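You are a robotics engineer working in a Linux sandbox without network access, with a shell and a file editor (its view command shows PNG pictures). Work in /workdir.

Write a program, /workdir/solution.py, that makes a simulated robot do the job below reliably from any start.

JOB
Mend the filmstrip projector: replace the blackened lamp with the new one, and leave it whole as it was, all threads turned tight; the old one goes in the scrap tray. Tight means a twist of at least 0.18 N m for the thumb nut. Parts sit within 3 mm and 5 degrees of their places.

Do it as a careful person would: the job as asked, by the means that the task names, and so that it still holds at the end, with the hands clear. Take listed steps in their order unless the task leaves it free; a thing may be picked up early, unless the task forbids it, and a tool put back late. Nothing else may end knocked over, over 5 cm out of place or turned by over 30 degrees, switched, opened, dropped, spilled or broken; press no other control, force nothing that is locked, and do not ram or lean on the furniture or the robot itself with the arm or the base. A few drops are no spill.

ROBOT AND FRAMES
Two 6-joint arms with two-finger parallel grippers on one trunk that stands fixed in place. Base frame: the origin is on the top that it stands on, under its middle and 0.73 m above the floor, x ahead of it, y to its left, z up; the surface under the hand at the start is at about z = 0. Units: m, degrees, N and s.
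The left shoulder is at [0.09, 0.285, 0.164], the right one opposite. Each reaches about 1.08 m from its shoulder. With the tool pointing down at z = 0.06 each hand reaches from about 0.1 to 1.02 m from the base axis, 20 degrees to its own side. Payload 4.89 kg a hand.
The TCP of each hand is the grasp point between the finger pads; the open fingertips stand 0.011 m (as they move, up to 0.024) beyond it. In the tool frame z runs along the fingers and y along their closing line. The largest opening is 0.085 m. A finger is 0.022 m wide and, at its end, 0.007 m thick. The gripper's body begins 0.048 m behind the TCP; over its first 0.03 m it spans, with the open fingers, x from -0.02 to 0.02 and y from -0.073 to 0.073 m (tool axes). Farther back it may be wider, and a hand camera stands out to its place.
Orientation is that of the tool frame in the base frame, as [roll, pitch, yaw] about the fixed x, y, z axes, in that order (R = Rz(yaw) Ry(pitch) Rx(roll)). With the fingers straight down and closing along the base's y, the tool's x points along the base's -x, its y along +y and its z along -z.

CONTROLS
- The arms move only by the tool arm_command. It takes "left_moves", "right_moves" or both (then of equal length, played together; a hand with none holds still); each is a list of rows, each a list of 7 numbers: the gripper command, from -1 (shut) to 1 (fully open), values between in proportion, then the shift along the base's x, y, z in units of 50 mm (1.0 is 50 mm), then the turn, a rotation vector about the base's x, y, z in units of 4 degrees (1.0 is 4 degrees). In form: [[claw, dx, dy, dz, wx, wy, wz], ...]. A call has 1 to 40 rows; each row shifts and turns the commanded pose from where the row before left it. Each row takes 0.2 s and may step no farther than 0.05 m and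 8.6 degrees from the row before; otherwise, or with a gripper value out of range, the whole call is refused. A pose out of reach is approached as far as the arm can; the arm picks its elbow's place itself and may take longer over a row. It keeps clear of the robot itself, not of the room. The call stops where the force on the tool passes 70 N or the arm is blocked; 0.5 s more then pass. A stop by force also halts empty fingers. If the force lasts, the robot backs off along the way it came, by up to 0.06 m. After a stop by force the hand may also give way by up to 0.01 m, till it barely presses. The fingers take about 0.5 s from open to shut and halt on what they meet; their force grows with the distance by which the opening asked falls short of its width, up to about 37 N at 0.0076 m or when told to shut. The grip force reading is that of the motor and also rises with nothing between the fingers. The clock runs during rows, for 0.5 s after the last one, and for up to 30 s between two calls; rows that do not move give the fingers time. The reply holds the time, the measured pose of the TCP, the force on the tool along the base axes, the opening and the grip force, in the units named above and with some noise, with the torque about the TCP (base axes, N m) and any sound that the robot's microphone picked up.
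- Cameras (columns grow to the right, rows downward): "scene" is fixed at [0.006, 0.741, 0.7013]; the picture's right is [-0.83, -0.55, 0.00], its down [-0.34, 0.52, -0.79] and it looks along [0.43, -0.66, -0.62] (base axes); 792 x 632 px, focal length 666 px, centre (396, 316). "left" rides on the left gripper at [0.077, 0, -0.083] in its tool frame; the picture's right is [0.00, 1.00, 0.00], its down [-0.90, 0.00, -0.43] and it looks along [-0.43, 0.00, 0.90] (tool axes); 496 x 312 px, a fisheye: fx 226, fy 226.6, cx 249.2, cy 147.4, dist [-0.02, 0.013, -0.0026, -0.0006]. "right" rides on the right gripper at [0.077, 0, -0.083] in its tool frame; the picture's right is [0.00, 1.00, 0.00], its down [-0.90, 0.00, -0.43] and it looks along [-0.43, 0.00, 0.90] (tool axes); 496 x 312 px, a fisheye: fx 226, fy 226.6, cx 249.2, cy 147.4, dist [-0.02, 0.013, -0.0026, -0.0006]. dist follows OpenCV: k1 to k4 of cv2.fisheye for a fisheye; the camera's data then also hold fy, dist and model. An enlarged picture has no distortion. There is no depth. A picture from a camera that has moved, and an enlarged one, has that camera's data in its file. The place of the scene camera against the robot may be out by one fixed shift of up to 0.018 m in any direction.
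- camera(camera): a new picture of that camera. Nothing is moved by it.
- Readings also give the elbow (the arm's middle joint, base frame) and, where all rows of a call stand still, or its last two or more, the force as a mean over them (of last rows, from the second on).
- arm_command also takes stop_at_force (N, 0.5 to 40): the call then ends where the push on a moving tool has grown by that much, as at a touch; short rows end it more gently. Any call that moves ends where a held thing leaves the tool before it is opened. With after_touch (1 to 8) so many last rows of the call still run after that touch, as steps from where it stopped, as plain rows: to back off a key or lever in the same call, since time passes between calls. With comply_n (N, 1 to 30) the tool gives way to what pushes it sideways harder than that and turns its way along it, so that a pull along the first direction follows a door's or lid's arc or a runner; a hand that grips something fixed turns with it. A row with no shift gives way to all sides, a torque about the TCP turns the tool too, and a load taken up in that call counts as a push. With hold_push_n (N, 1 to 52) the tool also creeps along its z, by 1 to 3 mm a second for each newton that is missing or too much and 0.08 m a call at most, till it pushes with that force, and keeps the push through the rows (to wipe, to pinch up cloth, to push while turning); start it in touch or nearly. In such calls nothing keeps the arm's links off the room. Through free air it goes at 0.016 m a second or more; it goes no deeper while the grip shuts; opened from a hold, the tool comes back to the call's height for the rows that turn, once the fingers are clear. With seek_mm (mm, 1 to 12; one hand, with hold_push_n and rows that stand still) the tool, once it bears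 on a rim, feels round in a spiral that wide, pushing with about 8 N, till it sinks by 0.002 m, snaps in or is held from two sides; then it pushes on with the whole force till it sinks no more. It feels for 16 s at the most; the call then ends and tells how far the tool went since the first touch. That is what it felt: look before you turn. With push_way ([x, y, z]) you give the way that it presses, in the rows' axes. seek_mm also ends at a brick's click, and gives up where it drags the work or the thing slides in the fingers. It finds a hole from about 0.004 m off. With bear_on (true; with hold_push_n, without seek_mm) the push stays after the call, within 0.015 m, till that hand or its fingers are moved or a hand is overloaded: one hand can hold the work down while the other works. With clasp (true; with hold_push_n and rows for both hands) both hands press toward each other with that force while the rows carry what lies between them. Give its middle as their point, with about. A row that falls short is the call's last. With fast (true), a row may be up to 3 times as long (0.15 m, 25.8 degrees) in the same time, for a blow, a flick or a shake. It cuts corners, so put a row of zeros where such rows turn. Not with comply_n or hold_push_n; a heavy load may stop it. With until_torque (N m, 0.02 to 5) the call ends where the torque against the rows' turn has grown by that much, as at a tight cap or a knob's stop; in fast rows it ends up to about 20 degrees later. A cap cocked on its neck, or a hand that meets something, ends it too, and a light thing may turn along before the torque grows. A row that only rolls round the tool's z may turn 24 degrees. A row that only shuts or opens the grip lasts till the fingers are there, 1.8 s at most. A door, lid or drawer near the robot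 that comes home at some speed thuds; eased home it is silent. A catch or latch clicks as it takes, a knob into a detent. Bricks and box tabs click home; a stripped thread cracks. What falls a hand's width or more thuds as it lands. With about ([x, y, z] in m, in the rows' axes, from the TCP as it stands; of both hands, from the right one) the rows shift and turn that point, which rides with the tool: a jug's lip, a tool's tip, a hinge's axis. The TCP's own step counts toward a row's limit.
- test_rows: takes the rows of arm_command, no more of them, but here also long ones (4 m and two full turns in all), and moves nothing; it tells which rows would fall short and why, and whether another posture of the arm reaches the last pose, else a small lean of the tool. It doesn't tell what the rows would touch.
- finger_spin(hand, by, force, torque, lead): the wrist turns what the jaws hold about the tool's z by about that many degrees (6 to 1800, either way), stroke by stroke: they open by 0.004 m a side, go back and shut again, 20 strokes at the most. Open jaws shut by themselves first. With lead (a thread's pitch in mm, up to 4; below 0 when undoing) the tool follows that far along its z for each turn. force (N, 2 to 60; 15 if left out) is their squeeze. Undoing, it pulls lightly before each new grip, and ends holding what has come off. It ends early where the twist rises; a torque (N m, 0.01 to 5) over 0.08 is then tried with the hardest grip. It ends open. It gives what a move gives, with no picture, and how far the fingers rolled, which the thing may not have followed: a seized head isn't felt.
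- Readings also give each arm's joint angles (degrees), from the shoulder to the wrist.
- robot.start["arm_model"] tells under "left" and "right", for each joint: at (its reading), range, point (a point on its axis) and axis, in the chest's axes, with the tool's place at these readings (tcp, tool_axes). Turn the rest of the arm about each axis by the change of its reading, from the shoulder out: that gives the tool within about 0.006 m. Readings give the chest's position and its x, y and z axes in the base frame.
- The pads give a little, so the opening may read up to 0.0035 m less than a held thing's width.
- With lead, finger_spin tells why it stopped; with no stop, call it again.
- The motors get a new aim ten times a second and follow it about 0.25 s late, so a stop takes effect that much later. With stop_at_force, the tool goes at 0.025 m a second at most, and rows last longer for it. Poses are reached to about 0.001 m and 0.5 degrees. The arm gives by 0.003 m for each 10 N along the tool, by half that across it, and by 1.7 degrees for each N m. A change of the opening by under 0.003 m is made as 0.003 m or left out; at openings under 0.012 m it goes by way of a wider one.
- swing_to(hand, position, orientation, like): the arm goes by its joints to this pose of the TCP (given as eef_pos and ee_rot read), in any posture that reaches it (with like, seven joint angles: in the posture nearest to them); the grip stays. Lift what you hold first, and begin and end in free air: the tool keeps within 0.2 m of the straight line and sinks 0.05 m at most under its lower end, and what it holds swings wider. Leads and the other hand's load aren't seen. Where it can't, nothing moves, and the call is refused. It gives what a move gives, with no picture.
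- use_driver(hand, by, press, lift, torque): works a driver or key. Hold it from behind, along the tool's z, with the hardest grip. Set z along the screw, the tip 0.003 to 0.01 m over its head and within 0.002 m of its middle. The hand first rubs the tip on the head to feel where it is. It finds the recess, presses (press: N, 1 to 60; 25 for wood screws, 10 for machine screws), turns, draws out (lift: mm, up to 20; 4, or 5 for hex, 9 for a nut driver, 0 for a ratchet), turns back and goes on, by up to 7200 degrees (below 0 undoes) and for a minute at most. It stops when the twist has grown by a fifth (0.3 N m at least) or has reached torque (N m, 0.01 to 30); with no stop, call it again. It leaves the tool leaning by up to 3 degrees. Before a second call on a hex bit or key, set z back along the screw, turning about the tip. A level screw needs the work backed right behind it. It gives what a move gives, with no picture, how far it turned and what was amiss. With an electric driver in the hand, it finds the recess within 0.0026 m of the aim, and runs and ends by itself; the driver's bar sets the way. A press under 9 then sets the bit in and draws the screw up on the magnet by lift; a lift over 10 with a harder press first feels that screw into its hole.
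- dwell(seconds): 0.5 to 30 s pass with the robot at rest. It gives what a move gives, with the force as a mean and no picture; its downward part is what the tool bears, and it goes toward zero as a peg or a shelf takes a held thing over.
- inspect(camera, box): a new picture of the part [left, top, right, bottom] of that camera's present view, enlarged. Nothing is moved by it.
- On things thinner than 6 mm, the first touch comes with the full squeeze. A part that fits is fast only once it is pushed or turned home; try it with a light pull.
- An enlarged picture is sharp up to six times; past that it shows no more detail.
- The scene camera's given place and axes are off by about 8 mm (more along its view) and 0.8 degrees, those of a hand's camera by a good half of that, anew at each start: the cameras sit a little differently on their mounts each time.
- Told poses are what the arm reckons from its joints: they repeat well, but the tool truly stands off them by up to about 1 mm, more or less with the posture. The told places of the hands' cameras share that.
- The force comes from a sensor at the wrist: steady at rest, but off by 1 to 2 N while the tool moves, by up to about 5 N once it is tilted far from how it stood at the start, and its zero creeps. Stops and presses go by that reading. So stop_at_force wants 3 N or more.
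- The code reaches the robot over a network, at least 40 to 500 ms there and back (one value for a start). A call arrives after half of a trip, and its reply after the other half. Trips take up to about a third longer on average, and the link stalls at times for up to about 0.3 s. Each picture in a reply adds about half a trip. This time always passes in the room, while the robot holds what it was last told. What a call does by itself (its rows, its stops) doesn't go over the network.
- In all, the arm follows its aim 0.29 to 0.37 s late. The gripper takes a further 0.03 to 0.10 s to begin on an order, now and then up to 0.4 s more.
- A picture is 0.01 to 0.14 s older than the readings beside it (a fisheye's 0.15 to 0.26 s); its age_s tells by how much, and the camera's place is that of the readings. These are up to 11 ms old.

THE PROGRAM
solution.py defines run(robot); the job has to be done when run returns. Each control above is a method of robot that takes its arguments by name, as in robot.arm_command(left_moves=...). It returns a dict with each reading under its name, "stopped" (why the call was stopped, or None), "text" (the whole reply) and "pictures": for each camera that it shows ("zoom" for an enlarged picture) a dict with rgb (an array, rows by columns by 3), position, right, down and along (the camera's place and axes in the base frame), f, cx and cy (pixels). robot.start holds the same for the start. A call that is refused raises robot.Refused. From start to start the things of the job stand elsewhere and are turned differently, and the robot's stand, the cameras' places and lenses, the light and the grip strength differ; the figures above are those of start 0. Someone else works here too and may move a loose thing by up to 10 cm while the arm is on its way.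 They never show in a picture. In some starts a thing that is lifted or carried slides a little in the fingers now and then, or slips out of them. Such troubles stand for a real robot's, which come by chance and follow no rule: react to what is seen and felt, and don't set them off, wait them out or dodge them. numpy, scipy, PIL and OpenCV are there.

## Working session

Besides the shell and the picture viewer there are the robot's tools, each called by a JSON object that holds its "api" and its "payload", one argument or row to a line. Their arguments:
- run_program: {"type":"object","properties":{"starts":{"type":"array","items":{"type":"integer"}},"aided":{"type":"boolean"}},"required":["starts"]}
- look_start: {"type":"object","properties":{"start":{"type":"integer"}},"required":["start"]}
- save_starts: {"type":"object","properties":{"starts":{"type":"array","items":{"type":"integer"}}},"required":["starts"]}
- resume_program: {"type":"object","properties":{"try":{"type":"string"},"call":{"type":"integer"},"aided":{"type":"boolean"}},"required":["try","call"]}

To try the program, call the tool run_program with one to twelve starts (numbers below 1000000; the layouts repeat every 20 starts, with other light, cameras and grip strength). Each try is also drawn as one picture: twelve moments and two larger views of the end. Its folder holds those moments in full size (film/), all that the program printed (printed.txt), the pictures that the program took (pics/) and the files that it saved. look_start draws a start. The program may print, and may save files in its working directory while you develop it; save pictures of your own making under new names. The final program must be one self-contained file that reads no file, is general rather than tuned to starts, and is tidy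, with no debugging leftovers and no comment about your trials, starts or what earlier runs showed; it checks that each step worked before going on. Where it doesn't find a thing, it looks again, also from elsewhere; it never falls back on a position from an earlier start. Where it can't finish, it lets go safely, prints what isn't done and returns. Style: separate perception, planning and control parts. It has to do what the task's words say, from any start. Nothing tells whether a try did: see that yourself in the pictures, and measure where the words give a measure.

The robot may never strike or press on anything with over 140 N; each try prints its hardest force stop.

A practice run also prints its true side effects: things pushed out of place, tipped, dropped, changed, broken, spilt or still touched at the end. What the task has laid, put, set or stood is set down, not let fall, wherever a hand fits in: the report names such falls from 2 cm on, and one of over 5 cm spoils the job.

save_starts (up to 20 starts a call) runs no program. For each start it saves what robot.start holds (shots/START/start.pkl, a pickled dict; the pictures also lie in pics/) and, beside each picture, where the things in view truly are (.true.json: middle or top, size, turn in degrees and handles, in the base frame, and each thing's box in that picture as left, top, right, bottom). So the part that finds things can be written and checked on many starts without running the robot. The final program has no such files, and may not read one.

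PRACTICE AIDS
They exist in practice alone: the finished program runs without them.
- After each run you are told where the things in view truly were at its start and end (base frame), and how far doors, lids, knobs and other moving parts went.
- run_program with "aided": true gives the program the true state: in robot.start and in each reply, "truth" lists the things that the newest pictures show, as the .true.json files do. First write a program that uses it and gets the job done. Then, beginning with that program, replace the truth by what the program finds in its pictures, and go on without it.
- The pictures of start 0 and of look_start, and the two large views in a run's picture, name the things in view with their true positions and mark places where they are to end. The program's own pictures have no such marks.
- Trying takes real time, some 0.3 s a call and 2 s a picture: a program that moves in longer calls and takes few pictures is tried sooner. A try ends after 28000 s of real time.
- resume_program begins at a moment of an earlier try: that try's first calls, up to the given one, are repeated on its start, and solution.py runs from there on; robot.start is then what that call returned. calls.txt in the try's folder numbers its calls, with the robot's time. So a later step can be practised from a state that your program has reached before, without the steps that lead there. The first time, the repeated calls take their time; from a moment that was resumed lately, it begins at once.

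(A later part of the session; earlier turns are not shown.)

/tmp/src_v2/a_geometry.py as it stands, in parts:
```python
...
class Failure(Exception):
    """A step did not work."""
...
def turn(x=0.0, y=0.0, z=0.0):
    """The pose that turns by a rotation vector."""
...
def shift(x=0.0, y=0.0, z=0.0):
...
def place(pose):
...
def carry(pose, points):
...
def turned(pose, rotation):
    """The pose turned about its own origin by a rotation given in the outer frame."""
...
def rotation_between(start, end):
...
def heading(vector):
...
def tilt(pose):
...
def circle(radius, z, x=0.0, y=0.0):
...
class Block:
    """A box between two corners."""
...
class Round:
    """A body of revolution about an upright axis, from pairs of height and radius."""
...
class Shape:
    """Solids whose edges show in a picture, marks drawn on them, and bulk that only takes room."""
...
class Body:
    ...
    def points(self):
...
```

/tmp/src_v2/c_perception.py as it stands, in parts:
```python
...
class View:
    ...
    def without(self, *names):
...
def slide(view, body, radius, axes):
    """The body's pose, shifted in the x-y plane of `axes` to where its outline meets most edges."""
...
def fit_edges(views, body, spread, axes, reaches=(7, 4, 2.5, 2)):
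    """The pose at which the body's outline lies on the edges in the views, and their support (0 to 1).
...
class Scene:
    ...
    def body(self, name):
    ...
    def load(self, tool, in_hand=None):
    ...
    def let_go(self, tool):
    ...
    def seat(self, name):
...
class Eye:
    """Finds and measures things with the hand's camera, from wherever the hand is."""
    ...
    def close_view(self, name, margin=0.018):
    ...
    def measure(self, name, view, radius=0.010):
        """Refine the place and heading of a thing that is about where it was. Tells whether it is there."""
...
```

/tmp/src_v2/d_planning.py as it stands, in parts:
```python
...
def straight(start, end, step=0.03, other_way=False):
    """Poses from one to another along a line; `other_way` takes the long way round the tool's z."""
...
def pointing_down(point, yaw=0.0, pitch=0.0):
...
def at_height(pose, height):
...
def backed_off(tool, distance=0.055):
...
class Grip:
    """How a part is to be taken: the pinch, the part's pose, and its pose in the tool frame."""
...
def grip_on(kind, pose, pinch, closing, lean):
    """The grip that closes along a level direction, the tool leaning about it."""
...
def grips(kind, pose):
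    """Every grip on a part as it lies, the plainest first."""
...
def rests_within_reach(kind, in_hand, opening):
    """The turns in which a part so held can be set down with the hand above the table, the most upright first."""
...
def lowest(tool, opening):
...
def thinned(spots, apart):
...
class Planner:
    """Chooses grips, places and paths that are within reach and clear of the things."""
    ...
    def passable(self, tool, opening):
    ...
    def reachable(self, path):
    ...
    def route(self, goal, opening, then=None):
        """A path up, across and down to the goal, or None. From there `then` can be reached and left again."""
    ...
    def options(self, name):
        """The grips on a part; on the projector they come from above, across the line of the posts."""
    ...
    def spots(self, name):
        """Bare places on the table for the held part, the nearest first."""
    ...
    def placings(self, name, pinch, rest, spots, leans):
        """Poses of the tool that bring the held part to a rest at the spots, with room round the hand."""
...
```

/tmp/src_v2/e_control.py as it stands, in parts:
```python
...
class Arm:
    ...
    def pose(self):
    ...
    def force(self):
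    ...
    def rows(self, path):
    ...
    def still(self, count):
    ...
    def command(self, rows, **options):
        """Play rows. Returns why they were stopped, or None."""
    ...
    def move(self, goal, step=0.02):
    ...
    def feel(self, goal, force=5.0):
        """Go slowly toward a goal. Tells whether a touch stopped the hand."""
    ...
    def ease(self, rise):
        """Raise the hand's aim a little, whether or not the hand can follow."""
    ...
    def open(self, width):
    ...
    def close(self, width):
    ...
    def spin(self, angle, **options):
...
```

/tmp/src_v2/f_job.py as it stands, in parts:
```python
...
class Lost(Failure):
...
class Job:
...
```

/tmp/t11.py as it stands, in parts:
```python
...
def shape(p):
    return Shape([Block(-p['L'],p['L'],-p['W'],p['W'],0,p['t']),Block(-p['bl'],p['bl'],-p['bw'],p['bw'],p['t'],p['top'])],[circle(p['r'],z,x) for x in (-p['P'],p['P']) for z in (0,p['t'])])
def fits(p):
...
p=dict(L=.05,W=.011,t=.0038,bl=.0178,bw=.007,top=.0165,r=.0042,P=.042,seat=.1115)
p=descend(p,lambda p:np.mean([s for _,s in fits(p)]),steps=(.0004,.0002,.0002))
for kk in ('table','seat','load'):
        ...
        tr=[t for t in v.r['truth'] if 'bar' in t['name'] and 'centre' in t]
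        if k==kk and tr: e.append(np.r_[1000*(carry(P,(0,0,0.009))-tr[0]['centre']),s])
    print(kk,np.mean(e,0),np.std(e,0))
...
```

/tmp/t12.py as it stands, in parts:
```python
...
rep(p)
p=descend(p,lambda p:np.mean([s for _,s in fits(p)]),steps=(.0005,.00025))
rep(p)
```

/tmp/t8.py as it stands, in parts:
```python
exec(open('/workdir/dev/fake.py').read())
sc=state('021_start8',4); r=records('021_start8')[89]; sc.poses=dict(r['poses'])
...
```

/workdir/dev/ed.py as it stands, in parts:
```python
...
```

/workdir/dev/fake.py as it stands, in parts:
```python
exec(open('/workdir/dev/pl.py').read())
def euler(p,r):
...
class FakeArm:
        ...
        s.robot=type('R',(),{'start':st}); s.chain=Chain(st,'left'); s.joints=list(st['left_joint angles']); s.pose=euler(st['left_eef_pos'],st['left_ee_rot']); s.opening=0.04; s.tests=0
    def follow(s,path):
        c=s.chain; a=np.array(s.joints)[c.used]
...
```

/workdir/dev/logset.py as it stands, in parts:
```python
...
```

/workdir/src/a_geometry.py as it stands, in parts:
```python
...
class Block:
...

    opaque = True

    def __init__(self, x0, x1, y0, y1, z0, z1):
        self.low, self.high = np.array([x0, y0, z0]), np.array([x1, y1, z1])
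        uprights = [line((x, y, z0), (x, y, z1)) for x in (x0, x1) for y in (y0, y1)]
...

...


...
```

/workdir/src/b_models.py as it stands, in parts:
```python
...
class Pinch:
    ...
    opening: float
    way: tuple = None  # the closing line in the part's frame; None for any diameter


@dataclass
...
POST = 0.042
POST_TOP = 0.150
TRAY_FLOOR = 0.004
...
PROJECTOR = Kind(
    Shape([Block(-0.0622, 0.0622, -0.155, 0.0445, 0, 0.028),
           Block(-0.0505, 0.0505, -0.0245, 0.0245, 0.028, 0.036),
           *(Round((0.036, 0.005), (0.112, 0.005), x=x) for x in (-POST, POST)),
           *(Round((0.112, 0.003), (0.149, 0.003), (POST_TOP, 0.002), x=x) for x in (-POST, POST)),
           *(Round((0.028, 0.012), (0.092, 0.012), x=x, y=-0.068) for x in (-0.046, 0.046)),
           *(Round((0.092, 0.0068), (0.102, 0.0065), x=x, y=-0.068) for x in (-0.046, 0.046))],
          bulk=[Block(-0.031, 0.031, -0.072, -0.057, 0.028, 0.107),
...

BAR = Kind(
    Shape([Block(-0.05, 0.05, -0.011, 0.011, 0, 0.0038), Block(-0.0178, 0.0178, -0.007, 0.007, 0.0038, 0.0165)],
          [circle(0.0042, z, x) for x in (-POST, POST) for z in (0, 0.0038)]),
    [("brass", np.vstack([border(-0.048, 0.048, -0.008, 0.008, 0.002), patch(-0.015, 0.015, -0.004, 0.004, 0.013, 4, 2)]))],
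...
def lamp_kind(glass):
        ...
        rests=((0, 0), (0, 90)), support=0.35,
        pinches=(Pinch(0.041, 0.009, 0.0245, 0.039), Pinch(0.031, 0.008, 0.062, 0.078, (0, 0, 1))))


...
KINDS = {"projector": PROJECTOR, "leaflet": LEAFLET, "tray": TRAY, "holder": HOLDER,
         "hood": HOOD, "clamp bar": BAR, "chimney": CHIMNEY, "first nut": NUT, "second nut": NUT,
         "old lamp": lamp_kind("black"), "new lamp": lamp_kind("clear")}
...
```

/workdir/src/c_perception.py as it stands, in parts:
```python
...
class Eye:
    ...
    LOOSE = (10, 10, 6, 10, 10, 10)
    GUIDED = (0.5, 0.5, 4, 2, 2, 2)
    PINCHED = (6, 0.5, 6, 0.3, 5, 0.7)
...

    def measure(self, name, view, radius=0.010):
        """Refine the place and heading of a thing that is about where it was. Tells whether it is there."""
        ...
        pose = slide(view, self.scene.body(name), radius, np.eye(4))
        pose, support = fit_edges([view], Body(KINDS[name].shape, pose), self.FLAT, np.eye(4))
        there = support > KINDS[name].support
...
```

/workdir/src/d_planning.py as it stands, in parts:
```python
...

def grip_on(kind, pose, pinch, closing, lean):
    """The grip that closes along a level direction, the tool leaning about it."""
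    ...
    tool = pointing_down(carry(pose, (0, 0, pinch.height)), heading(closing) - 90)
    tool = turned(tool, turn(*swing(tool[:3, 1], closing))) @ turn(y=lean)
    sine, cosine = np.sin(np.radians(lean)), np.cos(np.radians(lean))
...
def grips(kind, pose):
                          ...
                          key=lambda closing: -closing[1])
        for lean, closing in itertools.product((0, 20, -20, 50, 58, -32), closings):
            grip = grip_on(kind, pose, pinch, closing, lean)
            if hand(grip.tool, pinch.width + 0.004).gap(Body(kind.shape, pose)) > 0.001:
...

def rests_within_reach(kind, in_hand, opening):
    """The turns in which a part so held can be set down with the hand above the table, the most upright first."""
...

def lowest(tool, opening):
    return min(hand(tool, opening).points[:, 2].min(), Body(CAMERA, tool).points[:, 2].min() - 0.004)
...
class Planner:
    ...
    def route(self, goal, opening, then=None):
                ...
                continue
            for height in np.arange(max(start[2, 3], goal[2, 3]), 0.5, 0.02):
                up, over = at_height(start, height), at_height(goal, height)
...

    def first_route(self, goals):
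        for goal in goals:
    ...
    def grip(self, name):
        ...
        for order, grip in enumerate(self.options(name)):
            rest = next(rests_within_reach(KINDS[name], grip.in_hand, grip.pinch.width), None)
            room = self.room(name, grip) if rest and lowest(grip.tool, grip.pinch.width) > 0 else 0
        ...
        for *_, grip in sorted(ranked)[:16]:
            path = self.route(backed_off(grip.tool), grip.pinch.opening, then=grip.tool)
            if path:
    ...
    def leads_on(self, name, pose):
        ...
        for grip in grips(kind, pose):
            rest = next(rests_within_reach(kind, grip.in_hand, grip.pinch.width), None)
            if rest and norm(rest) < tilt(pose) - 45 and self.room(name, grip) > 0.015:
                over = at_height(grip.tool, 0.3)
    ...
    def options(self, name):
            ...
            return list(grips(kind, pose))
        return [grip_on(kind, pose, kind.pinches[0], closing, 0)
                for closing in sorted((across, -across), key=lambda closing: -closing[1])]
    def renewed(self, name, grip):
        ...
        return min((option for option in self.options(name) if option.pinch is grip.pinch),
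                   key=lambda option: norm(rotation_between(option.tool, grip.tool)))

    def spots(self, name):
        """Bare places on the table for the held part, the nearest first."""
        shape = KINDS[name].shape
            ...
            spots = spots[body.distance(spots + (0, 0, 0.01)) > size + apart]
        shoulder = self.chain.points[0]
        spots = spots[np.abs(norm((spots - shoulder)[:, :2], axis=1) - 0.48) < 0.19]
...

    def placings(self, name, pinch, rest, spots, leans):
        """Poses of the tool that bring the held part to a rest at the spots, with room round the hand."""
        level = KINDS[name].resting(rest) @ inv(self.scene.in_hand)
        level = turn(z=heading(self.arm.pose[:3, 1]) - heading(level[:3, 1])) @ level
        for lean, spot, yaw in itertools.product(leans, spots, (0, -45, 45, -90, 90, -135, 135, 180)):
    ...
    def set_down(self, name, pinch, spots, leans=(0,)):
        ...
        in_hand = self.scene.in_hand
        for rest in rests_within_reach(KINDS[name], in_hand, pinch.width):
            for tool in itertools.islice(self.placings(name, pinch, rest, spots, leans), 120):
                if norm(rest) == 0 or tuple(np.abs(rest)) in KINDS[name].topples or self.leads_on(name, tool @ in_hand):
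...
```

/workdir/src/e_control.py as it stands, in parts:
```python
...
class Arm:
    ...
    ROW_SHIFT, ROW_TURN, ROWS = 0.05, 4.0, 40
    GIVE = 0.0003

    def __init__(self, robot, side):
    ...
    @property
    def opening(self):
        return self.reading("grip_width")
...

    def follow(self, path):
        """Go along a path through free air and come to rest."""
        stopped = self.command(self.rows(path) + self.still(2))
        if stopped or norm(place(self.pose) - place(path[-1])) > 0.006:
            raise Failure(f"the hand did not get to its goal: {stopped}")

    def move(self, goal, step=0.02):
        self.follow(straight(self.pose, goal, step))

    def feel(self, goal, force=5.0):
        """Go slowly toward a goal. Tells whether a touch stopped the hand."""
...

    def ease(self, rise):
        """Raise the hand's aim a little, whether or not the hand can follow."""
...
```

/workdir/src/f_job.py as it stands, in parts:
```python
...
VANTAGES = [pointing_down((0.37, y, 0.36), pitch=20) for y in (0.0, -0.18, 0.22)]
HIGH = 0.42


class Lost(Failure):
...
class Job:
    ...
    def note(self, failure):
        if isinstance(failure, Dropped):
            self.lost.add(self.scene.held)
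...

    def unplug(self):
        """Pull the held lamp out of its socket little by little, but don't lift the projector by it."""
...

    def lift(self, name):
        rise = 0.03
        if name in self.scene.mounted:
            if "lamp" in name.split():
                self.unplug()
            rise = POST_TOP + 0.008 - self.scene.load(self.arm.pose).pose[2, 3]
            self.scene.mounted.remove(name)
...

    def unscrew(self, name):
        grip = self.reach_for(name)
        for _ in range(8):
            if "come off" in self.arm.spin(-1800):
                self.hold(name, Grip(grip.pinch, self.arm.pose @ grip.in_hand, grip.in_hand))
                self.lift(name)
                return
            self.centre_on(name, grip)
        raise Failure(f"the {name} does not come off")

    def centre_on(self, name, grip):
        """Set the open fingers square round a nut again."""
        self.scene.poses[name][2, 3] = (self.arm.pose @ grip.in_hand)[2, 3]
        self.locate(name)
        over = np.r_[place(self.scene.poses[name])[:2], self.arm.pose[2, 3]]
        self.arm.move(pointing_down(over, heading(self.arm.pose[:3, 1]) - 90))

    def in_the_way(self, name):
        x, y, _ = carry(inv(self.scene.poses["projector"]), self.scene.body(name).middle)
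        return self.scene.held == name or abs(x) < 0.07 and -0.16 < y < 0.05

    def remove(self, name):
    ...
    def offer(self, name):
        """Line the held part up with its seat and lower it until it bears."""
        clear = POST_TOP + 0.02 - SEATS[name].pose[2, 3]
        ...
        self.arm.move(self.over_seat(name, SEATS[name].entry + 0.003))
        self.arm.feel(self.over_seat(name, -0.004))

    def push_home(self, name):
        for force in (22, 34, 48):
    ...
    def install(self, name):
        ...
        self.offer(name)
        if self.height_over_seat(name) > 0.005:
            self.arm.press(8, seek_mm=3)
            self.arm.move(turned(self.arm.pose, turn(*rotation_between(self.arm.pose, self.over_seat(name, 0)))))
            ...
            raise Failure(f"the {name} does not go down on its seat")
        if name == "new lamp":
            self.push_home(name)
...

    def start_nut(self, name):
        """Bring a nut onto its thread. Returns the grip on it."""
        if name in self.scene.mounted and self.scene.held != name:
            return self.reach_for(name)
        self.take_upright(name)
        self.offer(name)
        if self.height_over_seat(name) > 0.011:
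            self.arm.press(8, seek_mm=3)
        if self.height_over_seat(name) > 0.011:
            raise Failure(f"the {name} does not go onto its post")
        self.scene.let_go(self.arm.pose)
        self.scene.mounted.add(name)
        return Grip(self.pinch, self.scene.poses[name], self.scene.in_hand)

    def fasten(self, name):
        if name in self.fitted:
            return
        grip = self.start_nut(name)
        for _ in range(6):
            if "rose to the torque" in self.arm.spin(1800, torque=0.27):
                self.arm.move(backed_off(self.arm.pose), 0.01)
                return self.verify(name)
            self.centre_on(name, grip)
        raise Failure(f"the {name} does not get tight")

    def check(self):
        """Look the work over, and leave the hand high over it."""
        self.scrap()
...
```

View /workdir/pics/a.png

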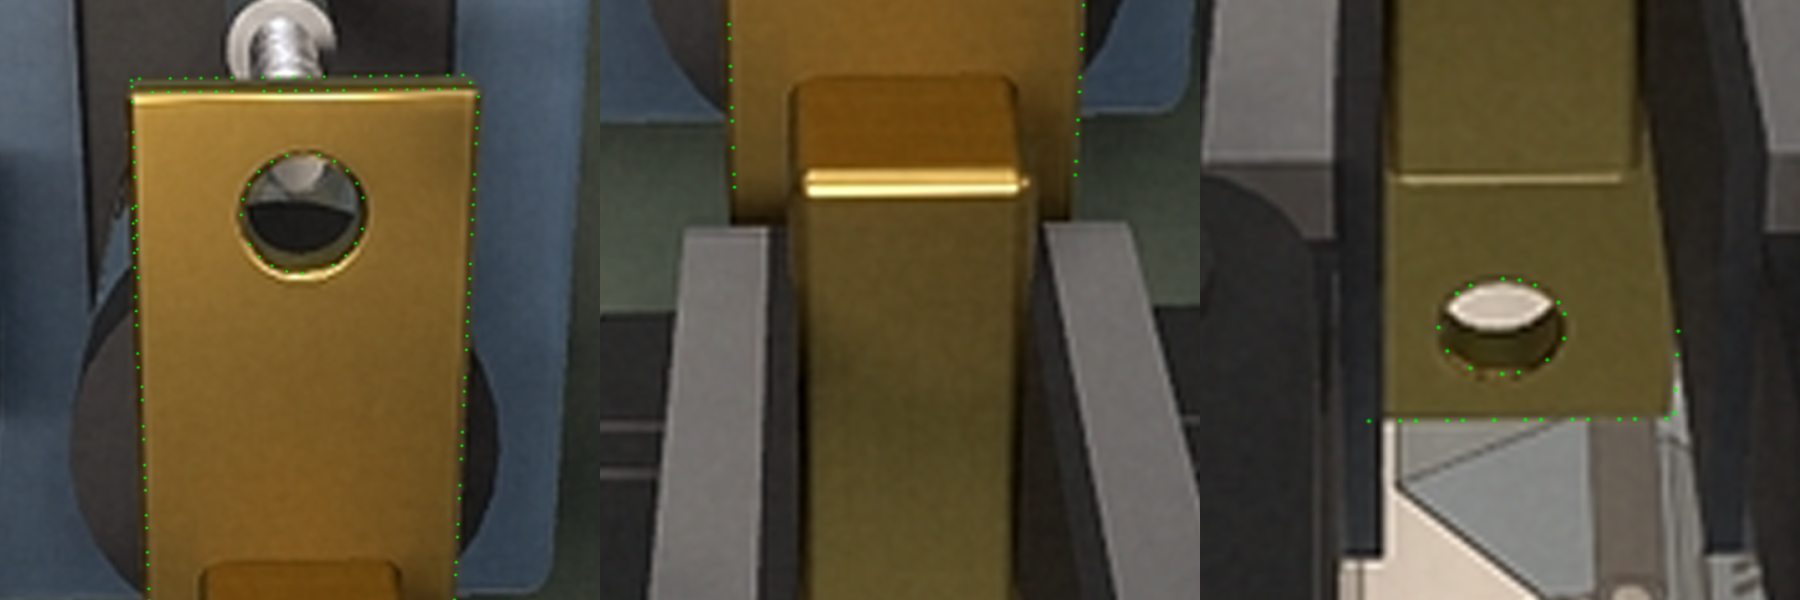

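```bash
cd /workdir && sed -i -e "s/Block(-p\['L'\],p\['L'\],-p\['W'\],p\['W'\],0,p\['t'\])/Block(-p['L'],p['L'],-p['W'],p['W'],p['z0'],p['t'])/" -e "s/^p=dict(L.*/p=dict(L=.0498,W=.011,z0=0.0002,t=.003,bl=.0178,bw=.007,top=.0165,r=.004,P=.042,seat=.1115)/" -e "s/steps=(.0004,.0002,.0002))/steps=(.0004,.0002),keys='L W z0 t bl bw top r seat'.split())/" -e 's/(0,0,0.009)/(0,0,0.0085)/' /tmp/t11.py && OMP_NUM_THREADS=1 timeout 500 python /tmp/t11.py | head -8; cat /tmp/t12.out | tail -2
```

```text
45
start 0.676
0.712 {'L': 0.0502, 'W': 0.011, 'z0': 0.0014, 't': 0.0034, 'bl': 0.0178, 'bw': 0.007, 'top': 0.0149, 'r': 0.004, 'P': 0.042, 'seat': 0.1115}
0.725 {'L': 0.0502, 'W': 0.011, 'z0': 0.0016, 't': 0.0034, 'bl': 0.0176, 'bw': 0.0072, 'top': 0.0149, 'r': 0.004, 'P': 0.042, 'seat': 0.1115}
table [ 0.4149  0.3208 -0.4844  0.7525] [0.4863 0.5191 0.0586 0.046 ]
seat [ 0.5164  0.4388 -0.0161  0.7456] [0.5258 0.4583 0.0524 0.0194]
load [0.6912 0.4333 0.2359 0.6703] [0.4328 0.5592 0.4029 0.0282]
[{'name': 'brass clamp bar', 'centre': [0.343, 0.32, 0.039], 'size': [0.022, 0.1, 0.017], 'yaw': -89.0, 'tilt': 0, 'foot_top_z': [0.03, 0.047]}]
start 0.601
0.664 {'bx': 0.0622, 'by': 0.045, 'bz': 0.027, 'px': 0.051, 'py': 0.0255, 'pz': 0.0355, 'r1': 0.005, 'z1': 0.112, 'P': 0.042, 'r2': 0.003, 'top': 0.1505, 'r3': 0.002, 'sr': 0.012, 'sz': 0.0925, 'sy': -0.068, 'sx': 0.046, 'kr': 0.0073, 'kz': 0.1015}
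```

```bash
cd /workdir && cat > /tmp/t12b.py <<'E'
s=open('/tmp/t12.py').read()
s=s[:s.index('rep(p)\np=descend')]
exec(s)
q=dict(p,**{'bx': 0.0622, 'by': 0.045, 'bz': 0.027, 'px': 0.051, 'py': 0.0255, 'pz': 0.0355, 'r1': 0.005, 'z1': 0.112, 'P': 0.042, 'r2': 0.003, 'top': 0.1505, 'r3': 0.002, 'sr': 0.012, 'sz': 0.0925, 'sy': -0.068, 'sx': 0.046, 'kr': 0.0073, 'kz': 0.1015})
rep(q)
F=fits(q); ims=[]
for i in (3,5):
    v=S[i][0]; ims.append(draw(v,[Body(shape(q),F[i][0])],2))
tile(ims,2,W=950)
E
python /tmp/t12b.py; tail -2 /tmp/t12.out
```

```text
37
[-0.5001  0.2636  0.01    0.6647] [0.4823 0.7666 0.1049 0.0711]
start 0.601
0.664 {'bx': 0.0622, 'by': 0.045, 'bz': 0.027, 'px': 0.051, 'py': 0.0255, 'pz': 0.0355, 'r1': 0.005, 'z1': 0.112, 'P': 0.042, 'r2': 0.003, 'top': 0.1505, 'r3': 0.002, 'sr': 0.012, 'sz': 0.0925, 'sy': -0.068, 'sx': 0.046, 'kr': 0.0073, 'kz': 0.1015}
```

View /workdir/pics/a.png

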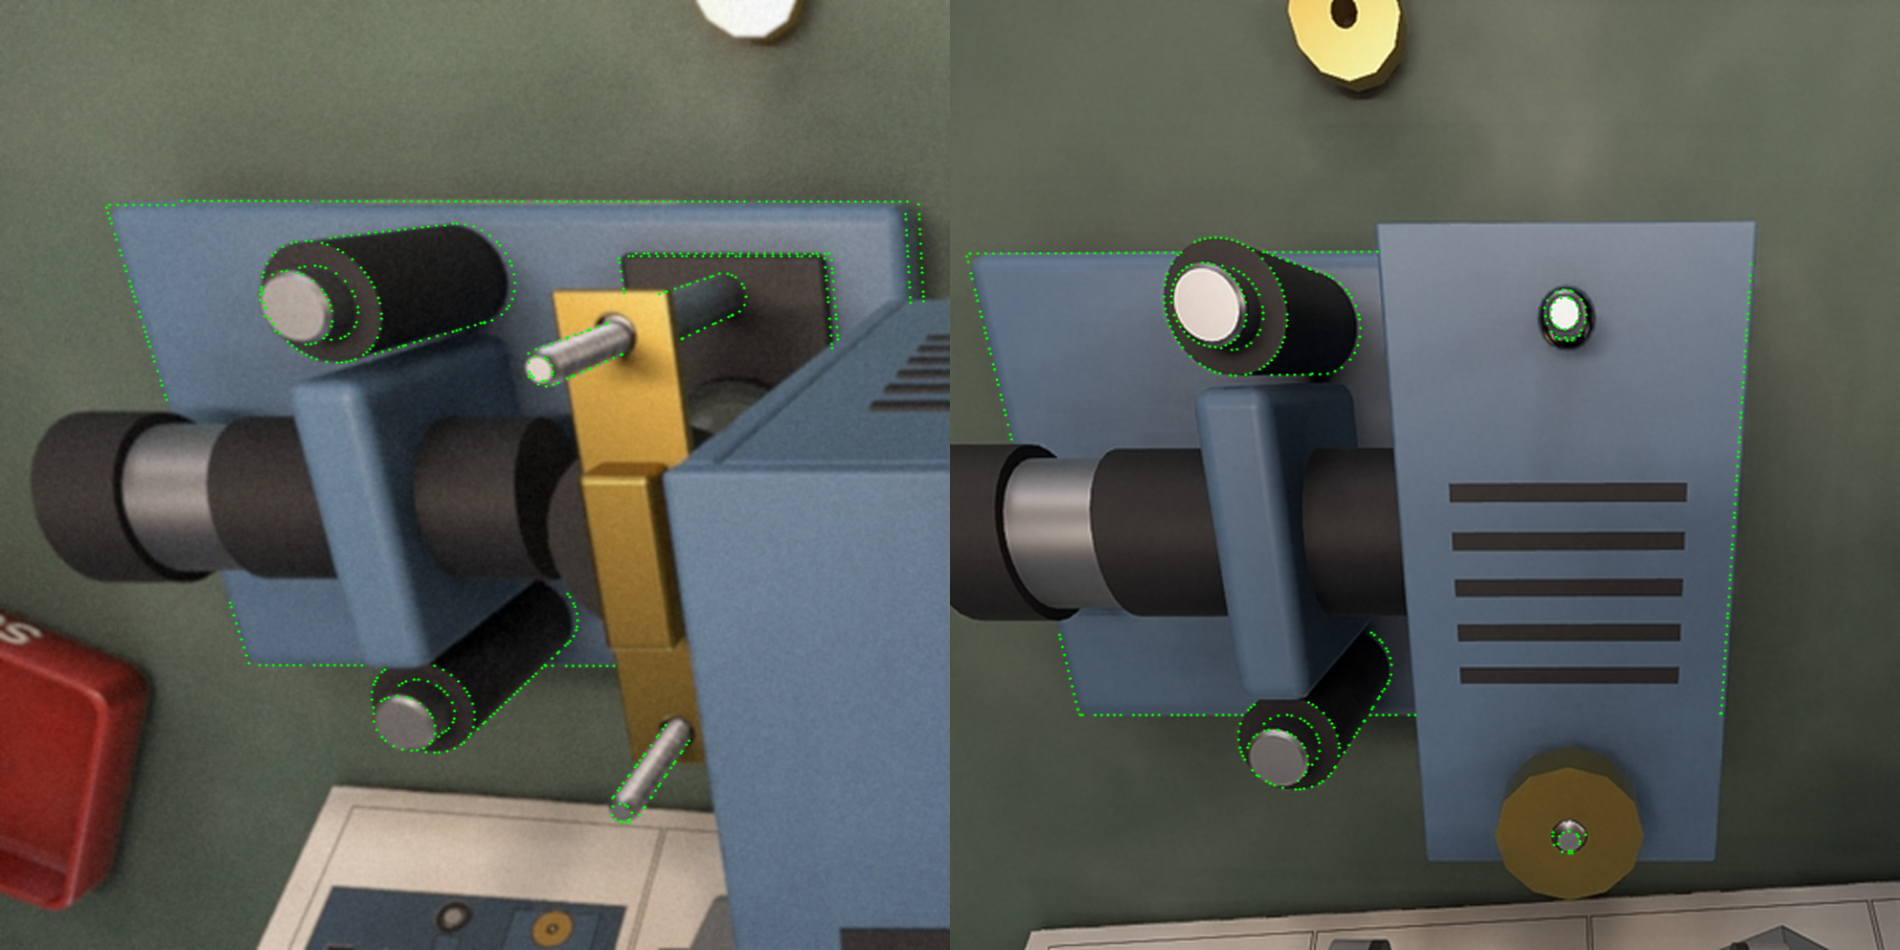

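```bash
cd /workdir && pkill -f t12.py; python - <<'E'
exec(open('dev/ed.py').read())
# ---- models
sub('a','''    opaque = True

    def __init__(self, x0, x1, y0, y1, z0, z1):
''','''    def __init__(self, x0, x1, y0, y1, z0, z1, opaque=True):
        self.opaque = opaque
''')
sub('b','''Block(-0.0622, 0.0622, -0.155, 0.0445, 0, 0.028),
           Block(-0.0505, 0.0505, -0.0245, 0.0245, 0.028, 0.036),''','''Block(-0.0622, 0.0622, -0.155, 0.045, 0, 0.027),
           Block(-0.051, 0.051, -0.0255, 0.0255, 0.027, 0.0355),''')
sub('b','(0.149, 0.003), (POST_TOP, 0.002)','(0.1495, 0.003), (POST_TOP, 0.002)')
sub('b','POST_TOP = 0.150','POST_TOP = 0.1505')
sub('b','Round((0.028, 0.012), (0.092, 0.012), x=x','Round((0.027, 0.012), (0.0925, 0.012), x=x')
sub('b','Round((0.092, 0.0068), (0.102, 0.0065), x=x','Round((0.0925, 0.0073), (0.1015, 0.007), x=x')
sub('b','''BAR = Kind(
    Shape([Block(-0.05, 0.05, -0.011, 0.011, 0, 0.0038), Block(-0.0178, 0.0178, -0.007, 0.007, 0.0038, 0.0165)],
          [circle(0.0042, z, x) for x in (-POST, POST) for z in (0, 0.0038)]),''','''# The bar's edges are rounded, so they show inside its bulk.
BAR = Kind(
    Shape([Block(-0.05, 0.05, -0.011, 0.011, 0.0014, 0.0034), Block(-0.0176, 0.0176, -0.007, 0.007, 0.0034, 0.0152)],
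          [circle(0.004, z, x) for x in (-POST, POST) for z in (0.0014, 0.0034)],
          [Block(-0.05, 0.05, -0.011, 0.011, 0, 0.0034, opaque=False),
           Block(-0.0176, 0.0176, -0.0066, 0.0066, 0.0034, 0.0166, opaque=False)]),''')
sub('b','''    way: tuple = None  # the closing line in the part's frame; None for any diameter
''','''    way: tuple = None  # the closing line in the part's frame; None for any diameter
    asides: tuple = (0,)  # how far off the middle of the pads the part may be taken
''')
sub('b','Pinch(0.031, 0.008, 0.062, 0.078, (0, 0, 1))','Pinch(0.0313, 0.008, 0.062, 0.078, (0, 0, 1), (0, 0.006, -0.006))')
sub('b','''        pinches=(Pinch(0.041, 0.009, 0.0245, 0.039), Pinch''','''        pinches=(Pinch(0.041, 0.009, 0.0245, 0.039),
                 Pinch''')
# ---- planning
sub('d','def grip_on(kind, pose, pinch, closing, lean):','def grip_on(kind, pose, pinch, closing, lean=0, aside=0):')
sub('d','''closing))) @ turn(y=lean)''','''closing))) @ shift(x=aside) @ turn(y=lean)''')
sub('d','''        for lean, closing in itertools.product((0, 20, -20, 50, 58, -32), closings):
            grip = grip_on(kind, pose, pinch, closing, lean)''','''        for aside, lean, closing in itertools.product(pinch.asides, (0, 20, -20, 50, 58, -32), closings):
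            grip = grip_on(kind, pose, pinch, closing, lean, aside)''')
sub('d','kind.pinches[0], closing, 0)','kind.pinches[0], closing)')
between('d','def rests_within_reach','def lowest','''def set_down_poses(kind, in_hand, opening):
    """The turns in which a part so held can be let go of on the table, the most upright first.

    Each comes with the tool's pose for it. A part that is to topple may hang a little over the table.
    """
    for rest in sorted({(side * x, side * y) for x, y in kind.rests + kind.topples for side in (1, -1)}, key=norm):
        tool = kind.resting(rest) @ inv(in_hand)
        rise = max(0.0003 - lowest(tool, opening), 0)
        if tool[2, 2] < -0.45 and rise <= (0.012 if tuple(np.abs(rest)) in kind.topples else 0):
            yield rest, shift(z=rise) @ tool


def tilt_after(kind, grip):
    """The least tilt at which a part can be let go of from a grip."""
    return next((norm(rest) for rest, _ in set_down_poses(kind, grip.in_hand, grip.pinch.width)), np.inf)


''')
between('d','''            for height in np.arange(max(start[2, 3], goal[2, 3]), 0.5, 0.02):''','    def first_route','''            for lower in (0, 0.08, 0.16):
                path = self.arch(goal, opening, other_way, lower)
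                if path and self.reachable(path + last):
                    return path
                if goal[2, 3] - start[2, 3] < lower + 0.05:
                    break
        return None

    def arch(self, goal, opening, other_way, lower):
        """The lowest clear path up, across and down. The way across starts that much lower than it ends."""
        start = self.arm.pose
        for height in np.arange(max(start[2, 3], goal[2, 3]), 0.5, 0.02):
            up, over = at_height(start, max(height - lower, start[2, 3])), at_height(goal, height)
            across = straight(up, over, other_way=other_way)
            if all(self.passable(tool, opening) for tool in [up, *across]):
                return straight(start, up) + across + straight(over, goal)
        return None

''')
between('d','''            rest = next(rests_within_reach(KINDS[name], grip.in_hand, grip.pinch.width), None)''','''            path = self.route(backed_off(grip.tool)''','''            after = tilt_after(KINDS[name], grip)
            room = self.room(name, grip) if after <= 180 and lowest(grip.tool, grip.pinch.width) > 0 else 0
            if room > 0.001:
                ranked.append((after, room < 0.004, order, grip))
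        for *_, grip in sorted(ranked):
''')
sub('d','''            rest = next(rests_within_reach(kind, grip.in_hand, grip.pinch.width), None)
            if rest and norm(rest) < tilt(pose) - 45 and self.room(name, grip) > 0.015:''','''            if tilt_after(kind, grip) < tilt(pose) - 45 and self.room(name, grip) > 0.015:''')
sub('d','''                   key=lambda option: norm(rotation_between(option.tool, grip.tool)))''','''                   key=lambda option: norm(rotation_between(option.tool, grip.tool))
                   + 1000 * norm(place(option.in_hand) - place(grip.in_hand)))''')
between('d','''        shoulder = self.chain.points[0]''','    def placings','''        own, other = (norm((spots - self.chain.points[0] * (1, side, 1))[:, :2], axis=1) for side in (1, -1))
        strain = np.max([np.zeros(len(spots)), 0.34 - own, own - 0.63, 0.34 - other], axis=0)
        order = np.argsort(norm((spots - place(self.arm.pose))[:, :2], axis=1) + 5 * strain)
        return list(itertools.islice(thinned(spots[order][strain[order] < 0.05], 0.04), 30))

''')
sub('d','"""Bare places on the table for the held part, the nearest first."""','"""Bare places on the table for the held part: first those that are near and easy to reach."""')
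sub('d','''    def placings(self, name, pinch, rest, spots, leans):
        """Poses of the tool that bring the held part to a rest at the spots, with room round the hand."""
        level = KINDS[name].resting(rest) @ inv(self.scene.in_hand)
''','''    def placings(self, pinch, level, spots, leans):
        """The tool's pose `level`, taken to the spots and turned so that there is room round the hand."""
''')
sub('d','''        for rest in rests_within_reach(KINDS[name], in_hand, pinch.width):
            for tool in itertools.islice(self.placings(name, pinch, rest, spots, leans), 120):''','''        for rest, level in set_down_poses(KINDS[name], in_hand, pinch.width):
            for tool in itertools.islice(self.placings(pinch, level, spots, leans), 120):''')
# ---- control
sub('e','    GIVE = 0.0003\n','    GIVE = np.array([0.00015, 0.00015, 0.0003])  # metres for each newton, with the tool pointing down\n')
between('e','    def follow','    def move','''    def follow(self, path):
        """Go along a path through free air and come to rest."""
        goal = path[-1]
        stopped = self.command(self.rows(path) + self.still(2))
        if not stopped and norm(place(self.pose) - place(goal)) > 0.002 and norm(self.force) < 8:
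            stopped = self.command(self.rows(straight(self.pose, goal)) + self.still(2))
        if stopped or norm(place(self.pose) - place(goal)) > 0.006:
            raise Failure(f"the hand did not get to its goal ({stopped or 'it hangs on something'})")

''')
between('e','    def ease','    def open','''    def ease(self, offset):
        """Shift the hand's aim a little, whether or not the hand can follow."""
        self.command(self.rows([shift(*offset) @ self.pose]) + self.still(2))

    def press(self, force, **options):
        """Push straight down, then take the load off."""
        self.command(self.still(10), hold_push_n=force, push_way=[0, 0, -1], **options)
        for _ in range(3):
            if norm(self.force) > 5:
                self.ease(self.GIVE * self.force)

    def pull(self, limit):
        """Draw up little by little. Tells whether what is held came free; if not, the hand goes back."""
        start, rest = self.pose[2, 3], self.force[2]
        for _ in range(25):
            self.ease((0, 0, 0.0015))
            risen, pull = self.pose[2, 3] - start, rest - self.force[2]
            if risen > 0.003 and pull < 3:
                return True
            if pull > limit or risen > 0.015:
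                break
        self.ease((0, 0, -risen - self.GIVE[2] * pull))
        return False

''')
# ---- perception
sub('c','''    def measure(self, name, view, radius=0.010):''','''    def measure(self, name, view, radius=0.010, spread=FLAT):''')
sub('c','''Body(KINDS[name].shape, pose), self.FLAT, np.eye(4))''','''Body(KINDS[name].shape, pose), spread, np.eye(4))''')
sub('c','''    GUIDED = (0.5''','''    THREADED = (3, 3, 4, 0.1, 0.1, 0.1)
    GUIDED = (0.5''')
# ---- job
between('f','    def unplug','    def lift','')
sub('f','''            if "lamp" in name.split():
                self.unplug()
''','''            if "lamp" in name.split() and not self.arm.pull(45):
                self.release()
                raise Failure("the lamp does not come out of its socket")
''')
sub('f','        if isinstance(failure, Dropped):','        if isinstance(failure, Dropped) and self.scene.held:')
between('f','    def unscrew','    def in_the_way','''    def unscrew(self, name):
        grip = self.reach_for(name)
        for _ in range(8):
            free = "come off" in self.arm.spin(-1800)
            if not free:
                self.centre_on(name)
                free = self.arm.close(grip.pinch.width) and self.arm.pull(6)
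            if free:
                self.hold(name, Grip(grip.pinch, self.arm.pose @ grip.in_hand, grip.in_hand))
                self.lift(name)
                return
        raise Failure(f"the {name} does not come off")

    def centre_on(self, name):
        """Measure a nut between the open fingers, and set them square round it again."""
        self.scene.poses[name][2, 3] += self.arm.pose[2, 3] - self.planner.options(name)[0].tool[2, 3]
        if not self.eye.measure(name, self.eye.close_view(name), 0.005, Eye.THREADED):
            raise Lost("projector", name)
        self.arm.move(pointing_down(place(self.planner.options(name)[0].tool), heading(self.arm.pose[:3, 1]) - 90))

''')
sub('f','''        """Line the held part up with its seat and lower it until it bears."""''','''        """Line the held part up with its seat, just over where it meets its guide."""''')
sub('f','''        self.arm.feel(self.over_seat(name, -0.004))

''','''
    def lower(self, name, slack):
        """Lower the held part until it bears within `slack` of its seat, feeling for the way in if it catches."""
        for _ in range(7):
            before = self.height_over_seat(name)
            self.arm.feel(shift(z=-0.004 - before) @ self.arm.pose)
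            height = self.height_over_seat(name)
            if before - height < 0.001:
                if height < slack:
                    return
                self.arm.press(8, seek_mm=3)
                self.arm.move(turned(self.arm.pose, turn(*rotation_between(self.arm.pose, self.over_seat(name, 0)))))
        raise Failure(f"the {name} does not go down on its seat")

''')
between('f','''        if self.height_over_seat(name) > 0.005:
            self.arm.press(8, seek_mm=3)''','''        if name == "new lamp":''','''        self.lower(name, 0.005)
''')
between('f','    def start_nut','    def check','''    def start_nut(self, name):
        """Bring a nut onto its thread, and leave the fingers round it."""
        if name in self.scene.mounted and self.scene.held != name:
            self.reach_for(name)
            return
        self.take_upright(name)
        self.offer(name)
        self.lower(name, 0.009)
        self.scene.let_go(self.arm.pose)
        self.scene.mounted.add(name)

    def fasten(self, name):
        if name in self.fitted:
            return
        self.start_nut(name)
        for _ in range(6):
            tight = "rose to the torque" in self.arm.spin(1800, torque=TORQUE)
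            self.centre_on(name)
            if tight:
                self.arm.move(backed_off(self.arm.pose), 0.01)
                if self.scene.poses[name][2, 3] < self.scene.seat(name)[2, 3] + 0.003:
                    return self.verify(name)
                self.unscrew(name)
                raise Failure(f"the {name} jammed before it was down")
        raise Failure(f"the {name} does not get tight")

''')
sub('f','HIGH = 0.42\n','HIGH = 0.42\nTORQUE = 0.27  # N m, half as much again as counts as tight\n')
E
python dev/build.py final && cat > /tmp/t14.py <<'E'
exec(open('/workdir/dev/dims.py').read())
E=[]
for run in RUNS:
    L=open(glob.glob(f'/workdir/runs/{run}')[0]+'/log.txt').read().split('\n')
    for a,b in zip(L,L[1:]):
        m=re.match(r'\s+measure (\d+) (\w+ nut)',b)
        if ' fin ' in a and m:
            v=load(run,int(m[1])); e=eye_of(v); name=m[2]; z0=v.scene.poses[name][2,3]
            for dz in (0,0.002,-0.002):
                v=load(run,int(m[1])); e=eye_of(v); v.scene.poses[name]=shift(z=dz)@v.scene.poses[name]
                vv=v.without(name); P=slide(vv,v.scene.body(name),0.005,I4); P,s=fit_edges([vv],Body(NUT.shape,P),Eye.THREADED,I4)
                c=carry(P,(0,0,.007)); tr=min((t for t in v.r['truth'] if 'nut' in t['name'] and 'centre' in t),key=lambda t:norm(t['centre']-c))
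                E.append(np.r_[1000*(c-tr['centre']),s,1000*(z0+dz+.007-tr['centre'][2])])
E=np.array(E); print(len(E),E.mean(0),E.std(0)); print(np.round(E[np.argsort(E[:,3])[:6]],2)); print(np.round(E[np.argsort(-abs(E[:,2]))[:6]],2))
E
python /tmp/t14.py
```

```text
255 [-0.0939  0.0229  0.6959  0.6386  0.3747] [0.4577 0.511  0.3465 0.0223 1.8504]
[[ 0.   -0.08  0.73  0.56 -2.8 ]
 [ 0.06 -0.07  0.8   0.57 -0.8 ]
 [ 0.11 -0.08  0.87  0.58  1.2 ]
 [ 0.22  0.74  0.73  0.58 -2.67]
 [ 0.23  0.88  1.04  0.59 -1.07]
 [ 0.28  0.74  0.81  0.59 -0.67]]
[[ 0.35  0.07  1.64  0.63  2.62]
 [ 0.01  0.47  1.63  0.62  1.85]
 [ 0.56  0.63  1.56  0.62  2.53]
 [-0.02 -0.98  1.54  0.6   2.51]
 [ 0.27  0.06  1.53  0.64  0.62]
 [-0.07  0.47  1.52  0.62 -0.15]]
```

```bash
cd /workdir && cat > dev/chains.py <<'E'
exec(open('/workdir/dev/pl.py').read())
for name in ('first nut','clamp bar','chimney','new lamp','hood'):
    k=KINDS[name]
    for rest in k.rests:
        T=shift(0.3,0,0)@k.resting(rest); out={}
        for g in grips(k,T):
            if lowest(g.tool,g.pinch.width)>0:
                r=next(set_down_poses(k,g.in_hand,g.pinch.width),None)
                if r is not None:
                    lean=round(180-tilt(g.tool)); out.setdefault(int(norm(r[0])),set()).add((k.pinches.index(g.pinch),lean,round(1000*float(carry(r[1]@g.in_hand,k.shape.points)[:,2].min()),1)))
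        m=min(out); print(name,rest,'->',m,sorted(out[m])[:6])
E
python dev/chains.py; python /tmp/t8.py | tail -1; cat > /tmp/t15.py <<'E'
exec(open('/workdir/dev/fake.py').read())
sc=state('021_start7',4); sc.poses=dict(records('021_start7')[56]['poses'] if 56 in records('021_start7') else after)
E
cat > /tmp/t15.py <<'E'
exec(open('/workdir/dev/fake.py').read())
R=records('021_start7'); sc=state('021_start7',4); sc.poses=dict(R[min(n for n in R if n>54)]['poses'])
a=FakeArm(7); p=Planner(a,sc); a.follow(straight(a.pose,VANTAGES[0]))
for g in p.options('new lamp'):
    r=p.room('new lamp',g)
    if r>0 and lowest(g.tool,g.pinch.width)>0: print(KINDS['new lamp'].pinches.index(g.pinch),round(180-tilt(g.tool)),np.round(place(g.in_hand),4),round(r*1000,1),tilt_after(KINDS['new lamp'],g))
t=time.time(); g,path=p.grip('new lamp'); print(time.time()-t,np.round(place(g.tool),4))
E
python /tmp/t15.py
```

```text
first nut (0, 0) -> 0 [(0, 0, 0.0), (0, 20, -0.0), (0, 32, -0.0), (0, 50, -0.0), (0, 58, -0.0)]
first nut (0, 90) -> 0 [(0, 58, -0.0)]
first nut (0, 180) -> 90 [(0, 32, 0.0), (0, 50, -0.0), (0, 58, -0.0)]
clamp bar (0, 0) -> 0 [(0, 0, 0.0), (0, 20, -0.0), (0, 32, -0.0), (0, 50, -0.0), (0, 58, 0.0), (1, 0, 0.0)]
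clamp bar (107, 0) -> 35 [(1, 20, -0.0), (1, 32, -0.0), (1, 50, 0.0), (1, 58, 0.0)]
clamp bar (180, 0) -> 135 [(2, 0, 0.5), (2, 20, 0.5), (2, 32, 0.5), (2, 50, 10.8)]
chimney (0, 0) -> 0 [(0, 0, 0.0), (0, 20, -0.0), (0, 32, -0.0), (0, 50, -0.0), (0, 58, -0.0), (1, 0, 0.0)]
chimney (0, 90) -> 0 [(0, 32, -0.0), (0, 50, -0.0), (0, 58, -0.0), (1, 32, -0.0), (1, 50, -0.0), (1, 58, -0.0)]
chimney (0, 180) -> 90 [(0, 50, 0.0), (0, 58, 0.0), (1, 32, -0.0), (1, 50, -0.0), (1, 58, 0.0), (2, 32, -0.0)]
new lamp (0, 0) -> 0 [(0, 0, 0.0), (0, 20, -0.0), (0, 32, 0.0), (0, 50, 0.0), (0, 58, -0.0)]
new lamp (0, 90) -> 0 [(0, 32, -0.0), (0, 50, -0.0), (0, 58, -0.0)]
hood (0, 0) -> 0 [(0, 0, 0.0), (0, 20, -0.0), (0, 32, 0.0), (0, 50, 0.0), (0, 58, -0.0)]
[True, True, True]
1 58 [-0.0042 -0.0313  0.0143] 0.8 90.0
1 0 [-0.006   0.0313  0.0106] 0.2 90.0
1 32 [-0.0024  0.0313  0.0175] 0.0 90.0
1 0 [ 0.006  -0.0313  0.0106] 0.2 90.0
1 50 [ 0.     -0.0313  0.0193] 4.5 90.0
1 58 [-0.0011 -0.0313  0.0194] 5.9 90.0Traceback (most recent call last):
  File "/tmp/t15.py", line 7, in <module>
    t=time.time(); g,path=p.grip('new lamp'); print(time.time()-t,np.round(place(g.tool),4))
                          ~~~~~~^^^^^^^^^^^^
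  File "src", line 1087, in grip
Failure: no grip on the new lamp is free and within reach
```

```bash
cd /workdir && cat > /tmp/t16.py <<'E'
exec(open('/workdir/dev/dims.py').read())
ims=[]
I=items(['021_start7','021_start0','021_start9'],('measure',),'tray')
for run,n,k,ok,l in I[:2]+I[-2:]:
    v=load(run,n).without('tray'); T=logged_pose(l); ims.append(draw(v,[Body(TRAY.shape,T)],2))
tile(ims,2,W=700)
E
python /tmp/t16.py
```

```text
(no output)
```

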